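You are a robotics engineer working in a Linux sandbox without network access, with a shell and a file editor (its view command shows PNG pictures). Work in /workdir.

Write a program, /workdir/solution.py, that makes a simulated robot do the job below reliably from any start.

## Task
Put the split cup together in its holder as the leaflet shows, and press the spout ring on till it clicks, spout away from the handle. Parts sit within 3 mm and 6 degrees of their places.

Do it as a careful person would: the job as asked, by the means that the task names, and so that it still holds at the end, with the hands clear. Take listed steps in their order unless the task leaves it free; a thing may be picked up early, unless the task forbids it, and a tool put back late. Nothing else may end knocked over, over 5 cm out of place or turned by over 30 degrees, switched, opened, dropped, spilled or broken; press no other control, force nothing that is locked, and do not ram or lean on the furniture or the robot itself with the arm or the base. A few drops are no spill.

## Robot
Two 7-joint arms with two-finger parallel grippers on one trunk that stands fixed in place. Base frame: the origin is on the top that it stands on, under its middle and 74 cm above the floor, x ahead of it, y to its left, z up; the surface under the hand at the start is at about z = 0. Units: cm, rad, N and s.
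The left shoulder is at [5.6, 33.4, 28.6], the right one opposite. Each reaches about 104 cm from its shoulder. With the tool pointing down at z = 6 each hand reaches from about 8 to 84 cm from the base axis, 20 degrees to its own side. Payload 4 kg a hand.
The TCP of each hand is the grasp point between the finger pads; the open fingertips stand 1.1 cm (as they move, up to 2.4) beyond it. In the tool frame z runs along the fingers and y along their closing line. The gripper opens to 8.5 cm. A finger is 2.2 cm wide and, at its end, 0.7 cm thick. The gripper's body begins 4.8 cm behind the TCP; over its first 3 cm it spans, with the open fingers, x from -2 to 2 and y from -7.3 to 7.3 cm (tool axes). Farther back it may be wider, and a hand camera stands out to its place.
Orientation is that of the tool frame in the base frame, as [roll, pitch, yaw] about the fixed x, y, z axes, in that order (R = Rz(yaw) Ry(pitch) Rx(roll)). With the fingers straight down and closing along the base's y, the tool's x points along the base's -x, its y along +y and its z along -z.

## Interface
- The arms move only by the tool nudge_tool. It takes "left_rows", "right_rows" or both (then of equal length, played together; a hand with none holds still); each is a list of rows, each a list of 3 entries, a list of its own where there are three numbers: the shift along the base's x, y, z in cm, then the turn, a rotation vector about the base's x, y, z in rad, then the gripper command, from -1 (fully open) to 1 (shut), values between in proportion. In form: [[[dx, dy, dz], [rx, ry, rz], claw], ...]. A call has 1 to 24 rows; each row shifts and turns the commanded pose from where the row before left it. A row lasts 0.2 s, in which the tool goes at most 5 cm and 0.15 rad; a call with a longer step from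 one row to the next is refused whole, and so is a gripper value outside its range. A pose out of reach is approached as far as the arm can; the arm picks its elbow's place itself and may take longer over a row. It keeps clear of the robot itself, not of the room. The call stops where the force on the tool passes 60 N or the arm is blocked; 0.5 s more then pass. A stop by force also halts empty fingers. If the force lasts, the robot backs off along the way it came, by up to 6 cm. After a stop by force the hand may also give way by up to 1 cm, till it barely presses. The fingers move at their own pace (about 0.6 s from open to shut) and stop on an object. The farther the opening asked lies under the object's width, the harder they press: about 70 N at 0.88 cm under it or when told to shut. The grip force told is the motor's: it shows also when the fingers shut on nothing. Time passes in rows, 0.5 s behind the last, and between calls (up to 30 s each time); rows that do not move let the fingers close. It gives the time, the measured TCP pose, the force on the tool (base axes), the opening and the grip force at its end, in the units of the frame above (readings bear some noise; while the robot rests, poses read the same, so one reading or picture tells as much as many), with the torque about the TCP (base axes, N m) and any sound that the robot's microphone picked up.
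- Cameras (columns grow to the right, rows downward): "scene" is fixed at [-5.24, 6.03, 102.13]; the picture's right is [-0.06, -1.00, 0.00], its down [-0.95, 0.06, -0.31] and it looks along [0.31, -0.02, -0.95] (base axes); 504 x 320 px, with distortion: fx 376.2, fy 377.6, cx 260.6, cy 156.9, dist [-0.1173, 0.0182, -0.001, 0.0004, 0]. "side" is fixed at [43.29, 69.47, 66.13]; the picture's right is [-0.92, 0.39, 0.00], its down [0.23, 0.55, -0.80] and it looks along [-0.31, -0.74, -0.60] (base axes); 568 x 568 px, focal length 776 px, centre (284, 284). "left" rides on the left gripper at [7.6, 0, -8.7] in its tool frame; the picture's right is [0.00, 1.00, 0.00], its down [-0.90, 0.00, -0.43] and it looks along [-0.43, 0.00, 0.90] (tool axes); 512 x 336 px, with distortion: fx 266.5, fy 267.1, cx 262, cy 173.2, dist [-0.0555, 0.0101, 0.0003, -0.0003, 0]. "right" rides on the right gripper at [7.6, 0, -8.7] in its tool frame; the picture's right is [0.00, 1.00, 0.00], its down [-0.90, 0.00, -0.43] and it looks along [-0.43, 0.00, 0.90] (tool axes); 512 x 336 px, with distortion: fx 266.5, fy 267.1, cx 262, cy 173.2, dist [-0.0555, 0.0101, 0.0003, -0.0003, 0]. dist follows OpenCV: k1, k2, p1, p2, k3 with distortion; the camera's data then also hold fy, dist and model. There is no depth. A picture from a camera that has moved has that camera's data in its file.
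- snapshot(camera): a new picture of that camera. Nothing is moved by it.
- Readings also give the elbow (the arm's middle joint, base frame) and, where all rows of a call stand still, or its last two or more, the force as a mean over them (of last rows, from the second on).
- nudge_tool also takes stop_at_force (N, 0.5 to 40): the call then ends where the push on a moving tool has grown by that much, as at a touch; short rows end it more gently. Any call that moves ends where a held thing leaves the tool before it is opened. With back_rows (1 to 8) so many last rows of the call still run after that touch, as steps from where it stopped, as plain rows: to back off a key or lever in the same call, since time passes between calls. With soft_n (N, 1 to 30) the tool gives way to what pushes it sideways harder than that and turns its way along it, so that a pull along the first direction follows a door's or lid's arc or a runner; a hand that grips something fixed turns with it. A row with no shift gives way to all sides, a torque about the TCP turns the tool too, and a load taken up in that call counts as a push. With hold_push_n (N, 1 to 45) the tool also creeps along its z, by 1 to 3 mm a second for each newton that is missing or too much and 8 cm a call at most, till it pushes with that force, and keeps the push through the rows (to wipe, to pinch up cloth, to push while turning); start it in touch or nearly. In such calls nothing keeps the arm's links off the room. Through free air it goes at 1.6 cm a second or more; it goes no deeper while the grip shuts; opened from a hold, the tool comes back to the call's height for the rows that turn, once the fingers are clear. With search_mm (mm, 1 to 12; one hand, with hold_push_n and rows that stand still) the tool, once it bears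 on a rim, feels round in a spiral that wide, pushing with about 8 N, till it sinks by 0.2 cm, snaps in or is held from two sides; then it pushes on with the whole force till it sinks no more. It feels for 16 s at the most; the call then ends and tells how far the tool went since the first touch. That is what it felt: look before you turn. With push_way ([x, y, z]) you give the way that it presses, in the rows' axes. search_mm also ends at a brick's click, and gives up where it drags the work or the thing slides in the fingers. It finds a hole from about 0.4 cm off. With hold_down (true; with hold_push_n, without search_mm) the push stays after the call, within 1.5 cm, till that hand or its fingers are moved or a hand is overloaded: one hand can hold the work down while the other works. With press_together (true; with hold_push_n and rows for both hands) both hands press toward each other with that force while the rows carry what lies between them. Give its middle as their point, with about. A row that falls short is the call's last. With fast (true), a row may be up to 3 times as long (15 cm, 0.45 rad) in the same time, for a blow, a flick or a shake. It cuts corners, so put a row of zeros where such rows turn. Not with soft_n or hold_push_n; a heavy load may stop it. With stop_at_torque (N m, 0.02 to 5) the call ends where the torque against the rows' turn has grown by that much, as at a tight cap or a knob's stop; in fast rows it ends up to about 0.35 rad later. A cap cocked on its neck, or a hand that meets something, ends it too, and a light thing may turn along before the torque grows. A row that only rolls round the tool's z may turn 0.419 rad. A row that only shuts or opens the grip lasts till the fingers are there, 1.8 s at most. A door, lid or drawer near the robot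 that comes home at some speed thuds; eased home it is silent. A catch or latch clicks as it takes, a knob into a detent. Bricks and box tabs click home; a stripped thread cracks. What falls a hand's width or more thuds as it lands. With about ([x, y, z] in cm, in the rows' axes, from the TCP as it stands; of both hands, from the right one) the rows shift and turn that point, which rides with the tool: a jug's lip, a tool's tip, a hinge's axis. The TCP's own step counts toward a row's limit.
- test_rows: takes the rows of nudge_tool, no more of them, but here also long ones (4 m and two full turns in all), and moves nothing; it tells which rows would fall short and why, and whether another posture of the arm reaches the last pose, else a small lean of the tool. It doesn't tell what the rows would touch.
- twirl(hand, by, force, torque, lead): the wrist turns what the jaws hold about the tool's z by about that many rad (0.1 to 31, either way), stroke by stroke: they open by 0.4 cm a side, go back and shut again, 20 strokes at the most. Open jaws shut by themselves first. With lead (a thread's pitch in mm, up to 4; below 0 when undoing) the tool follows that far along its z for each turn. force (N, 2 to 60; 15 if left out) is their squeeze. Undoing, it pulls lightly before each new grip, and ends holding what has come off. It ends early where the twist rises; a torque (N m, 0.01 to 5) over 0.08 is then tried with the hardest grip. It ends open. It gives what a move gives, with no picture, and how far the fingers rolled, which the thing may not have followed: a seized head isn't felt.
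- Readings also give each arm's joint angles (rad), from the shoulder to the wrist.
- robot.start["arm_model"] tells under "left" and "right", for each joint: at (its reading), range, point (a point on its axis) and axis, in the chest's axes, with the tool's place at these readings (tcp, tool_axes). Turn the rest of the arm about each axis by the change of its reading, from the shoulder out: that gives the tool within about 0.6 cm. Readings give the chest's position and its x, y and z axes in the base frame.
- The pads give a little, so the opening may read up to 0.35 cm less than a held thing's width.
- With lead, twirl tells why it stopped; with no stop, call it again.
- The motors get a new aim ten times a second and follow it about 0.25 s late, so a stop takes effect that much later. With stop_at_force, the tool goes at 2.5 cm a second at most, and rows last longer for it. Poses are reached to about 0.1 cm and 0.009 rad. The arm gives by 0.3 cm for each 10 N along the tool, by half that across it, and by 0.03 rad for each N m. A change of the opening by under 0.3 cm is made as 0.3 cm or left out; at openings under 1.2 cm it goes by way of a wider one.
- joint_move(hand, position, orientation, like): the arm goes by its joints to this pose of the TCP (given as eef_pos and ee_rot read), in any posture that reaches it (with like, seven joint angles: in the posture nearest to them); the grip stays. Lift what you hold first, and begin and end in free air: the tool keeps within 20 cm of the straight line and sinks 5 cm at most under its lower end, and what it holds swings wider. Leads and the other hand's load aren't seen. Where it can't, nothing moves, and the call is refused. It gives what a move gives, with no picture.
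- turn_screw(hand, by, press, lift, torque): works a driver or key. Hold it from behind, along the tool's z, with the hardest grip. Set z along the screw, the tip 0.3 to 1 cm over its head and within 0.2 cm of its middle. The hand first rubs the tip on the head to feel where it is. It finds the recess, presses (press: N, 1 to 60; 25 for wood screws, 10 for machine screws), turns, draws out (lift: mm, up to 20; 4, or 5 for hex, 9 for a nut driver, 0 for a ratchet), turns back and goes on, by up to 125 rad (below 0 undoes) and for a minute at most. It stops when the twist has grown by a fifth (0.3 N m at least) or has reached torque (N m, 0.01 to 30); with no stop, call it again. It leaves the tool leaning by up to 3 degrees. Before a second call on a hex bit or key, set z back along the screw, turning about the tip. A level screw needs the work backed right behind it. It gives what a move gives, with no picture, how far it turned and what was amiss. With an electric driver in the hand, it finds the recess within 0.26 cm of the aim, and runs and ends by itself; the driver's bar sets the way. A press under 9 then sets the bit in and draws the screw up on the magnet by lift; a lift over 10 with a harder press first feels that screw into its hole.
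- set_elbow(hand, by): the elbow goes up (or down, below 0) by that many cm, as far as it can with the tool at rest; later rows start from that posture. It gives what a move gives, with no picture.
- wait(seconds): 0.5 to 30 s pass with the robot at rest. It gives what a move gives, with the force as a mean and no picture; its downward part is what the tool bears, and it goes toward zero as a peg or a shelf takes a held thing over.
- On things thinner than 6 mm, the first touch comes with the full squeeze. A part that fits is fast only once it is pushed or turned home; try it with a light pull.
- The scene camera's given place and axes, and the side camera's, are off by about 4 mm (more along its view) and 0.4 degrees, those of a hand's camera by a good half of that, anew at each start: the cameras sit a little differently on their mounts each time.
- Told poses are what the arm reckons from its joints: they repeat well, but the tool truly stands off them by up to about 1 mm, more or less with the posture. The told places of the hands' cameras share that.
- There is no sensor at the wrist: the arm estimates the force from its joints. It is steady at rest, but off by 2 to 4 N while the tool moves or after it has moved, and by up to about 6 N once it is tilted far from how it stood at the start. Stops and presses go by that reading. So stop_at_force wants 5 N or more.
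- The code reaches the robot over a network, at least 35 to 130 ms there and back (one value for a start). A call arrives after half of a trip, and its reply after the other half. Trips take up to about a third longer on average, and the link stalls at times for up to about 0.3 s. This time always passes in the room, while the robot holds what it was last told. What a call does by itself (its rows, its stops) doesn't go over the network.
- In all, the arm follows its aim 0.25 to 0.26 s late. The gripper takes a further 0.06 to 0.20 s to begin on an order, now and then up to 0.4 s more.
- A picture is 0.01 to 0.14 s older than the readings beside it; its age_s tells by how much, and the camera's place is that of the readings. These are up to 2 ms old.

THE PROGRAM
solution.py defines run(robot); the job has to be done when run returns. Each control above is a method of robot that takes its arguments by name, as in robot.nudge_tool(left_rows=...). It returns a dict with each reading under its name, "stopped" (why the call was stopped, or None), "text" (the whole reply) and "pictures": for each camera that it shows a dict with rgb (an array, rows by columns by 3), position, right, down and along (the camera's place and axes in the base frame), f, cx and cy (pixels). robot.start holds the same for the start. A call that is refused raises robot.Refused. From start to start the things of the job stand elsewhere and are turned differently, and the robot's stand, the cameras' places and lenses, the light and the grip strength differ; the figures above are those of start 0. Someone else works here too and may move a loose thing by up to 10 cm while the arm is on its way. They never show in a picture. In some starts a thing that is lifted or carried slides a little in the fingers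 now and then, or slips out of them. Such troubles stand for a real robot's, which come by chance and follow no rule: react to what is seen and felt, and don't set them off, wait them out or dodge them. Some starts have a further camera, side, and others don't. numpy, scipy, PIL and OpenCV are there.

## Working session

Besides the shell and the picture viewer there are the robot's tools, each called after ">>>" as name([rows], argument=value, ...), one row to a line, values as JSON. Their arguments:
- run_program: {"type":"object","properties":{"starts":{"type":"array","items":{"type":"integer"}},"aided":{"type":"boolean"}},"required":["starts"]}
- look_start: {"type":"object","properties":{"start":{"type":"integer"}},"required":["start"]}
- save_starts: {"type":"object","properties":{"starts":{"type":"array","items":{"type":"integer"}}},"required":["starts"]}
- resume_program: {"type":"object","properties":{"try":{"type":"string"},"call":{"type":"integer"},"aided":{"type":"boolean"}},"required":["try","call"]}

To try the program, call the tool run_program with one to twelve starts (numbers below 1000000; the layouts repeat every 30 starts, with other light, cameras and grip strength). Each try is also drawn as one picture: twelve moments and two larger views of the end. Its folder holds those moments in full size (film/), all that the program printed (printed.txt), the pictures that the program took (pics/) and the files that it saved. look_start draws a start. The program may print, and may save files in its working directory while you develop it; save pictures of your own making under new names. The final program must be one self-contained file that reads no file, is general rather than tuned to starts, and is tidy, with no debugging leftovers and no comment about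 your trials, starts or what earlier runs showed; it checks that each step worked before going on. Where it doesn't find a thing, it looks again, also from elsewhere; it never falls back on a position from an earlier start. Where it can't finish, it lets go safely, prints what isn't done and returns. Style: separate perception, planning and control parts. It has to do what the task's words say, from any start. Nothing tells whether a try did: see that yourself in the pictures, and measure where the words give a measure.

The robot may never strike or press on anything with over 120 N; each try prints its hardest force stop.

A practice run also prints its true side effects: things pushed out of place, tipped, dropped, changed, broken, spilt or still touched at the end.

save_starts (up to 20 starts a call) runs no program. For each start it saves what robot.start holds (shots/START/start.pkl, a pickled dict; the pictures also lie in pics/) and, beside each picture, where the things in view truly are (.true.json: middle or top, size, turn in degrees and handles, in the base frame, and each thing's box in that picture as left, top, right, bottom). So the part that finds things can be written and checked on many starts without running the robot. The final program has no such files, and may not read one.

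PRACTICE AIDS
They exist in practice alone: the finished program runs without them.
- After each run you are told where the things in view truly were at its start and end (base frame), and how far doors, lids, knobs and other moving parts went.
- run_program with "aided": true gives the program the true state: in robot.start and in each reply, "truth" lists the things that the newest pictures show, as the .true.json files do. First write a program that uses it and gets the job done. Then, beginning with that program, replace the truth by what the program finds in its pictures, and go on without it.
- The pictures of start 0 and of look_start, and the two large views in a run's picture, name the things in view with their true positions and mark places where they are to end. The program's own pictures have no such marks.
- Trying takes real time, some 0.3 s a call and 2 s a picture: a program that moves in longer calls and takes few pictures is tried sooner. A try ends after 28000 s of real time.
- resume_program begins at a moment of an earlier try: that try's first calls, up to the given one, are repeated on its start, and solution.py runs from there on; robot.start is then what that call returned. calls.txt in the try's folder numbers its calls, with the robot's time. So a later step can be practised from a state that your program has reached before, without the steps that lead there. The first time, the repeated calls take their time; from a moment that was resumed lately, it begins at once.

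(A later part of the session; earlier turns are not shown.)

```bash
cd /workdir; ls; ls src dev runs; wc -l src/*.py; cat src/a_geometry.py src/b_models.py
```

```text
dev
pics
runs
shots
solution.py
src
start0
v
dev:
cs.py
e1.py
e2.py
e3.py
e4.py
e5.py
hooks.py
lib0.py
mont.py
p0.py
t1.py
t2.py
t3.py
t4.py
t5.py
t6.py
t7.py
truth_.py
vis.py

runs:
003_start2
004_start0
005_start6
006_start6
007_start6
008_start0
008_start1
008_start10
008_start11
008_start2
008_start3
008_start4
008_start5
008_start6
008_start7
008_start8
008_start9
009_start12
009_start13
009_start14
009_start15
009_start16
009_start17
009_start18
009_start19
009_start20
010_start21
010_start22
010_start23
010_start24
010_start25
010_start26
010_start27
010_start28
010_start29

src:
a_geometry.py
b_models.py
c_vision.py
d_finding.py
f_planning.py
g_control.py
  147 src/a_geometry.py
  107 src/b_models.py
  224 src/c_vision.py
  158 src/d_finding.py
   84 src/f_planning.py
  114 src/g_control.py
  834 total
"""Assemble the split cup: five dividers, the handle, then the spout ring.

Units are cm, rad and N. Poses are 4 x 4 matrices in the base frame, unless named otherwise.
The file has five parts: geometry, perception, planning, control and the job itself.
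"""
from functools import lru_cache

import cv2
import numpy as np
from scipy.spatial import ConvexHull
from scipy.spatial.transform import Rotation

# =====================================================================================
# Geometry
# =====================================================================================

UP = np.array([0.0, 0.0, 1.0])


def pose(at=(0, 0, 0), turn=(0, 0, 0)):
    matrix = np.eye(4)
    matrix[:3, :3] = Rotation.from_rotvec(turn).as_matrix()
    matrix[:3, 3] = at
    return matrix


def upright(x, y, yaw, z=0.0):
    return pose((x, y, z), (0, 0, yaw))


def shifted(frame, by):
    return pose(by) @ frame


def apply(frame, points):
    return np.asarray(points, float) @ frame[:3, :3].T + frame[:3, 3]


def inverse(frame):
    return np.linalg.inv(frame)


def yaw_of(frame):
    return np.arctan2(frame[1, 0], frame[0, 0])


def wrap(angle):
    return (angle + np.pi) % (2 * np.pi) - np.pi


def unit(vectors):
    return vectors / (np.linalg.norm(vectors, axis=-1, keepdims=True) + 1e-12)


def turn_between(a, b):
    """Rotation vector, in the outer frame, that takes pose a's axes to pose b's."""
    return Rotation.from_matrix(b[:3, :3] @ a[:3, :3].T).as_rotvec()


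def gap_between(a, b):
    """Distance and angle between two poses."""
    return np.linalg.norm(a[:3, 3] - b[:3, 3]), np.linalg.norm(turn_between(a, b))


def box(xs, ys, zs, bevel=0.0):
    """Corners of a box, with all edges bevelled if asked."""
    corners = np.array([(x, y, z) for x in xs for y in ys for z in zs], float)
    if not bevel:
        return corners
    inward = np.sign(corners.mean(0) - corners) * bevel
    return np.vstack([corners + inward * (1 - axis) for axis in np.eye(3)])


def revolve(profile, angles):
    """Corners of the solid swept by (radius, z) points over the angles."""
    return np.array([(r * np.cos(a), r * np.sin(a), z) for r, z in profile for a in angles])


def cylinder(radius, zs, sides=24):
    return revolve([(radius, z) for z in zs], np.arange(sides) * 2 * np.pi / sides)


class Shape:
    """A union of convex solids, with sample points along its edges."""

    def __init__(self, solids, spacing=0.25):
        self.solids, self.corners = solids, np.vstack(solids)
        self.low, self.high = self.corners.min(0), self.corners.max(0)
        faces, samples = [], []
        for solid in solids:
            hull = ConvexHull(solid)
            faces.append(np.unique(hull.equations.round(6), axis=0))
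            samples += self._edge_samples(hull, spacing)
        self.planes = np.tile([0.0, 0.0, 0.0, -1e3], (len(faces), max(map(len, faces)), 1))
        for padded, planes in zip(self.planes, faces):
            padded[:len(planes)] = planes
        samples = np.array(samples)
        beside = samples[:, 0] + 0.01 * unit(samples[:, 2] + samples[:, 3])
        samples = samples[self.distance(beside) > 1e-3]
        self.points, self.tangents, self.normals_a, self.normals_b = samples.transpose(1, 0, 2)

    @staticmethod
    def _edge_samples(hull, spacing):
        samples = []
        for i, neighbours in enumerate(hull.neighbors):
            for k, j in enumerate(neighbours):
                first, second = hull.equations[i, :3], hull.equations[j, :3]
                if j < i or first @ second > 0.9999:
                    continue
                a, b = hull.points[np.delete(hull.simplices[i], k)]
                count = int(np.linalg.norm(b - a) / spacing + 0.3)
                samples += [(a + (b - a) * (n + 0.5) / count, unit(b - a), first, second)
                            for n in range(count)]
        return samples

    def distance(self, points):
        """Signed distance of points from the shape; too small rather than too large."""
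        heights = self.planes[..., :3] @ np.transpose(points) + self.planes[..., 3:]
        return heights.max(1).min(0)

    def nearest(self, points, limit):
        """The least distance of the points from the shape, up to the limit."""
        near = points[np.all((points > self.low - limit) & (points < self.high + limit), 1)]
        return min(limit, self.distance(near).min()) if len(near) else limit

    def first_hit(self, eye, points, margin=0.0):
        """Where rays from the eye through the points enter the shape (1 is at the point)."""
        start = (self.planes[..., :3] @ eye + self.planes[..., 3] - margin)[..., None]
        slope = self.planes[..., :3] @ (points - eye).T
        slope[np.abs(slope) < 1e-9] = 1e-9
        crossing = -start / slope
        enter = np.where(slope < 0, crossing, 0).max(1)
        leave = np.where(slope > 0, crossing, np.inf).min(1)
        return np.where(enter < leave, enter, np.inf).min(0)

    def outline(self, eye, pixel_angle):
        """Points of the silhouette seen from the eye, and the way out of the shape at each."""
        sight = eye - self.points
        on = (np.sum(sight * self.normals_a, 1) > 0) != (np.sum(sight * self.normals_b, 1) > 0)
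        points, sight = self.points[on], sight[on]
        out = unit(np.cross(sight, self.tangents[on]))
        out *= np.sign(np.sum(out * (self.normals_a + self.normals_b)[on], 1))[:, None]
        pixel = out * np.linalg.norm(sight, axis=1)[:, None] * pixel_angle
        free = np.abs(np.sum(unit(sight) * self.tangents[on], 1)) < 0.97
        for pixels in (0.15, 2.5):
            free[free] = np.isinf(self.first_hit(eye, (points + pixels * pixel)[free]))
        return points[free], self.tangents[on][free], out[free]


# --- The parts. Each one's origin is at the middle of its underside, z up. ------------

HOLDER_HALF, HOLDER_TOP = 7.2, 2.0
CUP_RADIUS, CUP_FLOOR, CUP_RIM = 5.0, 1.0, 8.6
RIM_MIDDLE = 4.82
DIVIDER_BODY, DIVIDER_TOP, TAB_WIDTH = 7.5, 9.5, 2.4
DIVIDER_WIDTHS = {"yellow": 9.3, "pink": 8.7, "blue": 6.9}
HANDLE_TOP = 4.8
RING_SKIRT, RING_DECK, RING_TOP, COLLAR = 0.76, 1.0, 2.39, (4.32, 4.63)


def divider_shape(width):
    """Flat across x; the tab stands on the middle of the upper edge."""
    sides, half = (-0.15, 0.15), TAB_WIDTH / 2
    tab = [(half, DIVIDER_BODY), (half, DIVIDER_TOP - 0.4), (half - 0.4, DIVIDER_TOP)]
    return Shape([box(sides, (-width / 2, width / 2), (0, DIVIDER_BODY)),
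                  np.array([(x, s * y, z) for x in sides for s in (-1, 1) for y, z in tab])], 0.2)


def handle_shape():
    """The T-slot opens toward -y; the loop stands out toward +y."""
    tall = (0, HANDLE_TOP)
    solids = [box((-1.1, 1.1), (-1.5, -1.1), tall),
              box((-0.68, 0.68), (-1.3, 2.0), (0, 0.8), 0.1),
              box((-0.68, 0.68), (-1.3, 2.0), (HANDLE_TOP - 0.8, HANDLE_TOP), 0.1),
              box((-0.7, 0.7), (1.08, 2.19), tall, 0.14)]
    for side in (-1, 1):
        solids += [box((side * 0.76, side * 1.1), (-2.19, -1.4), tall),
                   box((side * 0.35, side * 1.1), (-2.19, -1.92), tall)]
    return Shape(solids, 0.12)


def ring_shape():
    """A skirt, a deck and a collar; the spout points toward -y through a gap in the collar."""
    inner, outer = COLLAR
    angles = np.linspace(-np.pi / 2, 1.5 * np.pi, 49)
    solids = []
    for n in range(48):
        sector = angles[n:n + 2]
        solids.append(revolve([(5.1, 0), (5.36, 0), (5.36, RING_DECK), (5.1, RING_DECK)], sector))
        solids.append(revolve([(r, z) for r in (inner, 5.15) for z in (RING_SKIRT, RING_DECK)], sector))
        if 3 <= n < 45:
            solids.append(revolve([(r, z) for r in COLLAR for z in (RING_SKIRT, RING_TOP)], sector))
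    wall = [(1.62, -4.0, 1.0), (1.87, -4.25, 1.0), (1.62, -4.0, RING_TOP), (1.87, -4.25, RING_TOP),
            (0.75, -7.0, 2.0), (1.0, -7.0, 2.0), (0.75, -7.0, RING_TOP), (1.0, -7.0, RING_TOP)]
    floor = [(1.7, -4.14, 0.9), (1.7, -4.14, 1.15), (0.9, -7.0, 2.0), (0.9, -7.0, 2.1)]
    mirror = np.array([-1, 1, 1])
    return Shape(solids + [np.array(wall), wall * mirror, np.vstack([floor, floor * mirror])], 0.3)


DIVIDERS = {colour: divider_shape(width) for colour, width in DIVIDER_WIDTHS.items()}
HANDLE = handle_shape()
RING = ring_shape()
HOLDER = Shape([box((-HOLDER_HALF, HOLDER_HALF), (-HOLDER_HALF, HOLDER_HALF), (0, HOLDER_TOP))], 0.3)
CUP_BODY = Shape([cylinder(CUP_RADIUS, (HOLDER_TOP, CUP_RIM))], 0.5)
CUP = Shape(CUP_BODY.solids + [box((-1.1, 1.1), (-6.2, -4.5), (1.0, 2.8)),
                               box((-0.7, 0.7), (-5.7, -4.5), (2.8, 7.6))], 0.5)
RACK_HALF, RACK_TOP, RACK_FLOOR = (8.2, 5.4), 2.6, 0.6
RACK = Shape([box((-RACK_HALF[0], RACK_HALF[0]), (-RACK_HALF[1], RACK_HALF[1]), (0, RACK_TOP))], 0.3)
RACK_SLOTS = 3.2 * np.arange(-2, 3)

# The leaflet's origin is the middle of its foot; the sheet leans back toward +x.
LEAFLET_SLOPE = np.array([np.cos(1.1), 0, np.sin(1.1)])
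LEAFLET = Shape([np.array([(x, y, z) for y in (-21, 21)
                           for x, z in ((0, 0), (13.6, 26.7), (19.5, 0))], float)], 1.0)
MAST = Shape([cylinder(4.8, (0, 8), 12), box((-12, 7.7), (-2.9, 2.9), (7.5, 11.5)),
              np.vstack([box((-3, 1), (-2, 2), (11,)), box((-16, -12), (-2, 2), (60,))])], 1.0)


# --- The gripper, in the tool frame. ---------------------------------------------------

CAMERA_AT = np.array([7.6, 0.0, -8.7])
CAMERA_PITCH = 0.445
FULL_OPENING = 8.5


def fingertip(opening):
    """How far the fingertips stand beyond the TCP; they swing out on their links as they shut."""
    return np.sqrt(5.7 ** 2 - (opening / 2 - 0.5) ** 2) - 3.2


def finger_solids(opening):
    tip, half = fingertip(opening), opening / 2
    elbow = 5.9 + 0.17 * opening
    solids = []
    for side in (-1, 1):
        solids += [box((-1.1, 1.1), (side * half, side * (half + 0.7)), (tip - 3.8, tip)),
                   box((-0.8, 0.8), (side * half, side * (half + 1.3)), (tip - 3.8, tip - 0.6))]
        links = [(half, tip - 3.8), (half + 1.4, tip - 3.8), (half + 3.1, tip - 4.6),
                 (elbow, tip - 9.2), (0.6, -8.0)]
        solids.append(np.array([(x, side * y, z) for x in (-1.9, 1.9) for y, z in links]))
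    return solids


@lru_cache(maxsize=None)
def _gripper(opening):
    return Shape(finger_solids(opening) + [
        box((-2, 2), (-4.3, 4.3), (-10, -4.8)), cylinder(4.0, (-32, -9.5), 8),
        box((3, 10), (-1.8, 1.8), (-12.5, -7.8)), box((3, 8.3), (-4.5, 4.5), (-18.5, -12.5)),
        box((-5.4, -3), (-1.8, 1.8), (-12.5, -8.2))], 0.6)


def gripper(opening):
    """The whole hand with its cameras and wrist."""
    return _gripper(round(float(np.clip(opening, 0, FULL_OPENING)), 1))
```

```bash
cd /workdir; cat src/c_vision.py src/d_finding.py
```

```text
# =====================================================================================
# Perception
# =====================================================================================

# Middle and half width of the hue in degrees, then least and most saturation.
COLOURS = {"wood": (32, 17, 0.15, 0.58), "yellow": (43, 18, 0.6, 2), "pink": (348, 30, 0.33, 2),
           "blue": (238, 24, 0.34, 2), "teal": (177, 17, 0.33, 2)}
STEP = 0.5


def ramp(values, middle, width):
    return np.clip((values - middle) / width + 0.5, 0, 1)


def balanced(rgb):
    """The picture with the colour cast taken out, so that the table is grey."""
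    image = rgb.astype(np.float32) + 4
    pixels = image[::4, ::4].reshape(-1, 3)
    usable = (pixels.min(1) > 50) & (pixels.max(1) < 254)
    if usable.sum() < 100:
        return image
    chroma = np.log(pixels[usable] / pixels[usable][:, 1:2])
    chroma = chroma[np.abs(chroma).max(1) < max(0.4, np.median(np.abs(chroma).max(1)))]
    counts, reds, blues = np.histogram2d(chroma[:, 0], chroma[:, 2], 40, [(-0.4, 0.4)] * 2)
    red, blue = np.unravel_index(cv2.GaussianBlur(counts, (0, 0), 1.0).argmax(), counts.shape)
    return image / np.exp([reds[red] + 0.01, 0, blues[blue] + 0.01]).astype(np.float32)


class View:
    """One picture, with its camera's lens and place."""

    def __init__(self, picture, tool=None, opening=None, mount=None):
        self.image = balanced(picture["rgb"])
        self.focal = np.array([picture["f"], picture.get("fy", picture["f"])])
        self.centre = np.array([picture["cx"], picture["cy"]])
        self.lens = np.array(picture.get("dist", np.zeros(5)), float)
        self.told = np.eye(4)
        axes = np.column_stack([picture["right"], picture["down"], picture["along"]])
        self.told[:3, :3] = Rotation.from_matrix(axes).as_matrix()
        self.told[:3, 3] = picture["position"]
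        self.camera = self.told if mount is None else self.told @ mount
        self.tool = tool
        self.blockers = [] if tool is None else [(Shape(finger_solids(opening), 5), tool)]
        self._hsv = cv2.cvtColor(cv2.GaussianBlur(self.image, (0, 0), 0.5) / 255, cv2.COLOR_RGB2HSV)
        self._maps = {}

    def colour(self, name):
        """How much each pixel has the named colour, from 0 to 1."""
        if name not in self._maps:
            middle, half, least, most = COLOURS[name]
            hue, saturation, value = cv2.split(self._hsv)
            off = np.abs((hue - middle + 180) % 360 - 180)
            self._maps[name] = (ramp(-off, -half, 8) * ramp(saturation, least, 0.4 * min(least, 0.35))
                                * ramp(-saturation, -most, 0.1) * ramp(value, 0.07, 0.04))
        return self._maps[name]

    def pixels(self, local):
        """Pixels of points given in the camera's frame."""
        depth = np.maximum(local[..., 2], 1e-3)
        x, y = np.clip(local[..., 0] / depth, -1.6, 1.6), np.clip(local[..., 1] / depth, -1.6, 1.6)
        k1, k2, p1, p2, k3 = self.lens
        r2 = x * x + y * y
        scale = 1 + r2 * (k1 + r2 * (k2 + r2 * k3))
        bent = np.stack([x * scale + 2 * p1 * x * y + p2 * (r2 + 2 * x * x),
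                         y * scale + p1 * (r2 + 2 * y * y) + 2 * p2 * x * y], -1)
        return bent * self.focal + self.centre

    def project(self, points):
        return self.pixels(apply(inverse(self.camera), points))

    def on_level(self, pixels, height):
        """The points at this height that the pixels show, and their depths."""
        matrix = np.array([[self.focal[0], 0, self.centre[0]], [0, self.focal[1], self.centre[1]], [0, 0, 1]])
        rays = cv2.undistortPoints(np.reshape(pixels, (-1, 1, 2)).astype(float), matrix, self.lens)[:, 0]
        rays = np.column_stack([rays, np.ones(len(rays))]) @ self.camera[:3, :3].T
        depths = (height - self.camera[2, 3]) / np.minimum(rays[:, 2], -1e-3)
        return self.camera[:3, 3] + rays * depths[:, None], depths

    def inside(self, pixels, border=0):
        size = np.array(self.image.shape[1::-1])
        return np.all((pixels >= border) & (pixels <= size - 1 - border), -1)

    def unhidden(self, points, others=()):
        """Which points lie clear of the fingers and of the other (shape, pose) pairs."""
        clear = np.ones(len(points), bool)
        for margin, group in ((0.3, self.blockers), (0.15, others)):
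            for shape, frame in group:
                back = inverse(frame)
                clear &= shape.first_hit(apply(back, self.camera[:3, 3]), apply(back, points), margin) > 1
        return clear


def sample(image, pixels):
    pixels = pixels.astype(np.float32)
    return cv2.remap(image, pixels[..., 0], pixels[..., 1], cv2.INTER_LINEAR,
                     borderMode=cv2.BORDER_REPLICATE)


def steepest_fall(profiles, allowed):
    """Index, with a fraction, and size of the steepest fall in each row."""
    offsets = np.arange(-4, 5)
    kernel = (-offsets * np.exp(-0.5 * (offsets * STEP / 0.6) ** 2)).astype(np.float32)
    fall = cv2.filter2D(profiles.astype(np.float32), -1, kernel[None] / kernel[:4].sum(),
                        borderType=cv2.BORDER_REPLICATE)
    peak = np.zeros(fall.shape, bool)
    peak[:, 1:-1] = (fall[:, 1:-1] >= fall[:, :-2]) & (fall[:, 1:-1] > fall[:, 2:])
    merit = fall * peak * allowed
    best = np.clip(merit.argmax(1), 1, fall.shape[1] - 2)
    rows = np.arange(len(fall))
    before, at, after = (fall[rows, best + k] for k in (-1, 0, 1))
    fraction = np.clip(0.5 * (before - after) / np.minimum(before - 2 * at + after, -1e-9), -0.5, 0.5)
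    return best + fraction, np.where(merit.max(1) > 0, at, 0)


class Outline:
    """The silhouette of a coloured shape."""

    def __init__(self, shape, colour, others=(), above=-np.inf):
        self.shape, self.colour, self.others, self.above = shape, colour, others, above

    def edges(self, view, eye):
        points, tangents, out = self.shape.outline(eye, 1 / view.focal[0])
        keep = points[:, 2] > self.above
        return points[keep], tangents[keep], out[keep]

    def locate(self, view, lines, offsets, reach):
        """Along each line of pixels, where the colour ends, and whether it clearly does."""
        rows = np.arange(len(lines))[:, None]
        kernel = np.array([[1, 1, 1, 1, 0, 0, 0, -1, -1, -1, -1]], np.float32) / 4
        drop = cv2.filter2D(sample(view.colour(self.colour), lines), -1, kernel,
                            borderType=cv2.BORDER_REPLICATE)
        rough = (drop * (np.abs(offsets) <= reach) * (1 - 0.4 * (offsets / reach) ** 2)).argmax(1)
        rough = np.clip(rough, 6, len(offsets) - 7)[:, None]
        colours = sample(view.image, lines)
        inner = colours[rows, rough + np.arange(-6, -3)].mean(1)
        outer = unit(colours[rows, rough + np.arange(4, 7)].mean(1) + 8)
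        own = unit(inner - np.sum(inner * outer, 1, keepdims=True) * outer)
        near = np.abs(np.arange(len(offsets)) - rough) <= 4
        index, size = steepest_fall(np.sum(colours * own[:, None], 2), near)
        return offsets[0] + index * STEP, (drop[rows, rough][:, 0] > 0.4) & (size > 1.5)


class Rim:
    """The middle line of the cup's rim, which is lighter than what lies to either side."""

    def __init__(self, others=()):
        self.others = others

    def edges(self, view, eye):
        radial = revolve([(1, 0)], np.arange(180) * 2 * np.pi / 180)
        return radial * RIM_MIDDLE + UP * CUP_RIM, np.cross(UP, radial), radial

    def locate(self, view, lines, offsets, reach):
        light = sample(view.image, lines).min(2)
        kernel = np.array([[-1, -1, -1, 0, 0, 2, 2, 2, 0, 0, -1, -1, -1]], np.float32)
        ridge = cv2.filter2D(light, -1, kernel, borderType=cv2.BORDER_REPLICATE)
        crest = (ridge * (np.abs(offsets) <= reach) * (1 - 0.4 * (offsets / reach) ** 2)).argmax(1)
        steps = np.arange(len(offsets)) - crest[:, None]
        outer, fall = steepest_fall(light, (steps >= 0) & (steps <= 6))
        inner, rise = steepest_fall(-light, (steps <= 0) & (steps >= -6))
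        return offsets[0] + (inner + outer) / 2 * STEP, np.minimum(rise, fall) > 0.04 * light.max(1)


class Match:
    """A model's edge points, each paired with the edge found beside it in a picture."""

    def __init__(self, model, view, frame, camera, reach):
        self.view = view
        to_camera = inverse(camera) @ frame
        points, tangents, out = model.edges(view, inverse(to_camera)[:3, 3])
        at, ahead, outside = (view.pixels(apply(to_camera, points + 0.02 * way))
                              for way in (0, tangents, out))
        normals = unit((ahead - at)[:, ::-1] * [1, -1])
        normals *= np.sign(np.sum(normals * (outside - at), 1))[:, None]
        seen = view.inside(at, 4) & view.unhidden(apply(view.camera @ to_camera, points), model.others)
        points, at, normals = points[seen], at[seen], normals[seen]
        self.expected = len(points)
        shift, found = np.zeros(0), np.zeros(0, bool)
        if self.expected:
            offsets = np.arange(-reach - 3, reach + 3.01, STEP)
            lines = at[:, None] + offsets[None, :, None] * normals[:, None]
            shift, found = model.locate(view, lines, offsets, reach)
        self.points, self.normals = points[found], normals[found]
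        self.targets = at[found] + shift[found, None] * self.normals

    def errors(self, frame, camera):
        at = self.view.pixels(apply(inverse(camera) @ frame, self.points))
        return np.sum((at - self.targets) * self.normals, 1)


class Fit:
    """Numbers that make models' edges fall on the pictures' edges.

    items are (model, view) pairs; place(x) gives a (model pose, camera pose) pair for each.
    spread says how far from zero each number is expected to lie. Afterwards x holds the numbers,
    support the share of each item's edge points that was confirmed and count their number.
    """

    def __init__(self, items, place, spread, reaches=(8, 5, 3, 2, 2), start=None):
        spread = np.asarray(spread, float)
        self.x = np.zeros(len(spread)) if start is None else np.array(start, float)
        for reach in reaches:
            self.matches = [Match(model, view, *poses, reach)
                            for (model, view), poses in zip(items, place(self.x))]
            for scale in (reach / 2, reach / 3, reach / 4, reach / 5):
                self._descend(place, spread, scale)
        self.places = place(self.x)
        self.count = np.array([np.sum(np.abs(match.errors(*poses)) < 1.0)
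                               for match, poses in zip(self.matches, self.places)])
        self.support = self.count / np.maximum([match.expected for match in self.matches], 1)

    def _errors(self, places):
        return np.concatenate([match.errors(*poses) for match, poses in zip(self.matches, places)])

    def _descend(self, place, spread, scale):
        errors = self._errors(place(self.x))
        slopes = np.column_stack([(self._errors(place(self.x + 1e-4 * axis)) - errors) / 1e-4
                                  for axis in np.eye(len(self.x))])
        weights = 1 / (1 + (errors / scale) ** 2) ** 2 / max(1.0, scale) ** 2
        stiffness = slopes.T @ (slopes * weights[:, None]) + np.diag(spread ** -2)
        self.x = self.x - np.linalg.solve(stiffness, slopes.T @ (weights * errors) + self.x / spread ** 2)
        self.doubt = np.sqrt(np.diag(np.linalg.inv(stiffness)))


# --- Finding things anywhere on the table. ---------------------------------------------

TABLE_LOW, TABLE_HIGH = np.array([-8.0, -55.0]), np.array([68.0, 55.0])

# Coloured spots of the leaflet's print: along its y, and up the sheet.
LEAFLET_SPOTS = {"teal": [(12.7, 10.4), (12.7, 8.8), (11.2, 13.4), (5.3, 7.5), (7.3, 9.0), (-4.3, 7.1),
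                          (-1.2, 8.3), (-7.2, 8.6), (-9.1, 8.9), (-11.3, 6.6), (-17.4, 6.6), (-14.4, 3.8),
                          (-14.4, 9.4)],
                 "yellow": [(6.0, 21.2), (4.2, 22.3)], "pink": [(-4.0, 21.5), (-6.0, 22.0)],
                 "blue": [(-14.2, 21.8), (-15.6, 20.6)]}


def leaflet_match(views, places, blur):
    """How well the print is seen for each (x, y, yaw) of the leaflet."""
    cos, sin = np.cos(places[:, 2:]), np.sin(places[:, 2:])
    total = np.zeros(len(places))
    for colour, spots in LEAFLET_SPOTS.items():
        x, y, z = np.array([LEAFLET_SLOPE * up + (0, along, 0) for along, up in spots]).T
        points = np.stack([places[:, :1] + cos * x - sin * y, places[:, 1:2] + sin * x + cos * y,
                           z + 0 * cos], -1)
        for view in views:
            spread = blur * view.focal[0] / view.camera[2, 3]
            seen = np.sqrt(cv2.GaussianBlur(view.colour(colour), (0, 0), spread).clip(0))
            pixels = view.project(points)
            total += np.sum(sample(seen, pixels) * view.inside(pixels), 1)
    return total


def find_leaflet(views):
    def best_of(xs, ys, yaws, blur):
        places = np.stack(np.meshgrid(xs, ys, yaws), -1).reshape(-1, 3)
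        match = leaflet_match(views, places, blur)
        return places[match.argmax()], match.max()

    (x, y, yaw), _ = best_of(np.arange(20, 70, 1.4), np.arange(-35, 35, 1.4), np.arange(-0.6, 0.61, 0.1), 0.8)
    steps = np.linspace(-1, 1, 11)
    (x, y, yaw), match = best_of(x + 1.5 * steps, y + 1.5 * steps, yaw + 0.12 * steps, 0.35)
    return upright(x, y, yaw) if match > 9 else None


def patches(view, colour, height, least_area, others):
    """Patches of a colour over the table: middle point, pixels a cm and half size in pixels."""
    _, _, stats, _ = cv2.connectedComponentsWithStats(
        cv2.morphologyEx((view.colour(colour) > 0.5).astype(np.uint8), cv2.MORPH_CLOSE, np.ones((3, 3))))
    if len(stats) < 2:
        return []
    halves = stats[1:, 2:4] / 2
    points, depths = view.on_level(stats[1:, :2] + halves - 0.5, height)
    scales = view.focal[0] / depths
    keep = (stats[1:, 4] / scales ** 2 > least_area) & view.unhidden(points, others)
    keep &= np.all((points[:, :2] > TABLE_LOW) & (points[:, :2] < TABLE_HIGH), 1)
    return list(zip(points[keep], scales[keep], halves[keep]))


def slide_outline(view, shape, frame, tint, scale, half):
    """The best level shift of a placed shape's outline over a colour map, and its contrast."""
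    points, _, out = shape.outline(apply(inverse(frame), view.camera[:3, 3]), 1 / view.focal[0])
    middle = apply(frame, (shape.low + shape.high) / 2)
    centre = view.project(middle)
    offset = max(0.28, 1.4 / scale)
    inner, outer = (view.project(apply(frame, points + side * offset * out)) - centre for side in (-1, 1))
    if len(points) < 10 or np.abs(outer).max() > 300:
        return 0.0, frame
    radius = np.abs(np.vstack([inner, outer])).max(0).astype(int) + 2
    kernel = np.zeros(2 * radius[::-1] + 1, np.float32)
    for pixels, sign in ((inner, 1), (outer, -1)):
        np.add.at(kernel, tuple((pixels + radius).round().astype(int).T[::-1]), sign / len(points))
    play = (np.abs(half - radius) + 1.5 * scale).astype(int)
    window = cv2.getRectSubPix(tint, tuple(2 * (radius + play) + 1), tuple(centre))
    _, contrast, _, best = cv2.minMaxLoc(cv2.matchTemplate(window, kernel, cv2.TM_CCORR))
    found, _ = view.on_level(centre + best - play, middle[2])
    return contrast, shifted(frame, found[0] - middle)


def guess_poses(view, shape, colour, rests, least_area, others, near=None):
    """(contrast, pose) guesses for a shape that rests in one of these poses, shifted over the table."""
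    guesses = []
    middle = (shape.low + shape.high) / 2
    for point, scale, half in patches(view, colour, apply(rests[0], middle)[2], least_area, others):
        if near is not None and np.linalg.norm(point[:2] - near[:2]) > 16:
            continue
        tint = cv2.GaussianBlur(view.colour(colour), (0, 0), max(0.6, 0.15 * scale))
        for rest in rests:
            frame = shifted(rest, (point - apply(rest, middle)) * (1, 1, 0))
            guesses.append(slide_outline(view, shape, frame, tint, scale, half))
    return guesses


def turned(rest, span=2 * np.pi, step=0.175):
    count = int(round(span / step))
    return [upright(0, 0, span * n / count) @ rest for n in range(count)]


def best_distinct(rated, count, alike):
    """The best (merit, pose) pairs, leaving out those that are like a better one."""
    kept = []
    for merit, frame in sorted(rated, key=lambda pair: -pair[0]):
        if len(kept) < count and not any(alike(*gap_between(frame, other)) for _, other in kept):
            kept.append((merit, frame))
    return kept


def fit_resting(models, views, frame, spread=(1.0, 1.0, 0.15), reaches=(5, 3, 2)):
    """Shift and turn a resting thing to fit the views: the share of its edges found, and its pose."""
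    items = [(model, view) for model in models for view in views]

    def place(x):
        moved = pose((x[0], x[1], 0)) @ pose(frame[:3, 3], x[2] * UP) @ pose(-frame[:3, 3]) @ frame
        return [(moved, view.camera) for _, view in items]

    fit = Fit(items, place, spread, reaches)
    expected = sum(match.expected for match in fit.matches)
    return fit.count.sum() / max(expected, 40), fit.places[0][0]


def find_resting(views, shape, colour, rests, least_area, others, near=None):
    """(merit, pose) pairs for a shape on the table, the best first."""
    guesses = [guess for view in views
               for guess in guess_poses(view, shape, colour, rests, least_area, others, near)]
    guesses = best_distinct([guess for guess in guesses if guess[0] > 0.2], 6,
                            lambda distance, angle: distance < 2 and angle < 0.4)
    fits = [fit_resting([Outline(shape, colour, others)], views, frame) for _, frame in guesses]
    return best_distinct(fits, 3, lambda distance, angle: distance < 1.5)


def find_cup(views, others):
    """The cup's pose: its holder gives the place, the block under its rail the direction."""
    found = []
    for _, holder in find_resting(views, HOLDER, "wood", turned(np.eye(4), np.pi / 2), 25, others):
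        models = [Outline(HOLDER, "wood", others + [(CUP, holder)]), Rim()]
        found.append(fit_resting(models, views, holder))
    merit, holder = max(found, key=lambda pair: pair[0], default=(0, None))
    if merit < 0.4:
        return None

    def wood_at_block(cup):
        points = apply(cup, [(x, -5.95, 2.8) for x in (-0.7, 0, 0.7)])
        body = [(CUP_BODY, cup)]
        shares = [sample(view.colour("wood"), view.project(points)[None]).mean() for view in views
                  if view.inside(view.project(points)).all() and view.unhidden(points, body).all()]
        return np.mean(shares) if shares else 0.5

    return min((holder @ quarter for quarter in turned(np.eye(4), step=np.pi / 2)), key=wood_at_block)


def find_rack(views, others, near=None):
    found = find_resting(views, RACK, "wood", turned(np.eye(4), np.pi), 12, others, near)
    return found[0][1] if found and found[0][0] > 0.3 else None


def find_racked(views, rack, colour):
    """(merit, pose) pairs for dividers of this colour in the rack's slots, the best first."""
    model = Outline(DIVIDERS[colour], colour, above=RACK_TOP)
    fits = [fit_resting([model], views, rack @ pose((x, 0, RACK_FLOOR)), (0.2, 0.3, 0.02), (4, 2))
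            for x in RACK_SLOTS]
    return sorted(fits, key=lambda pair: -pair[0])
```

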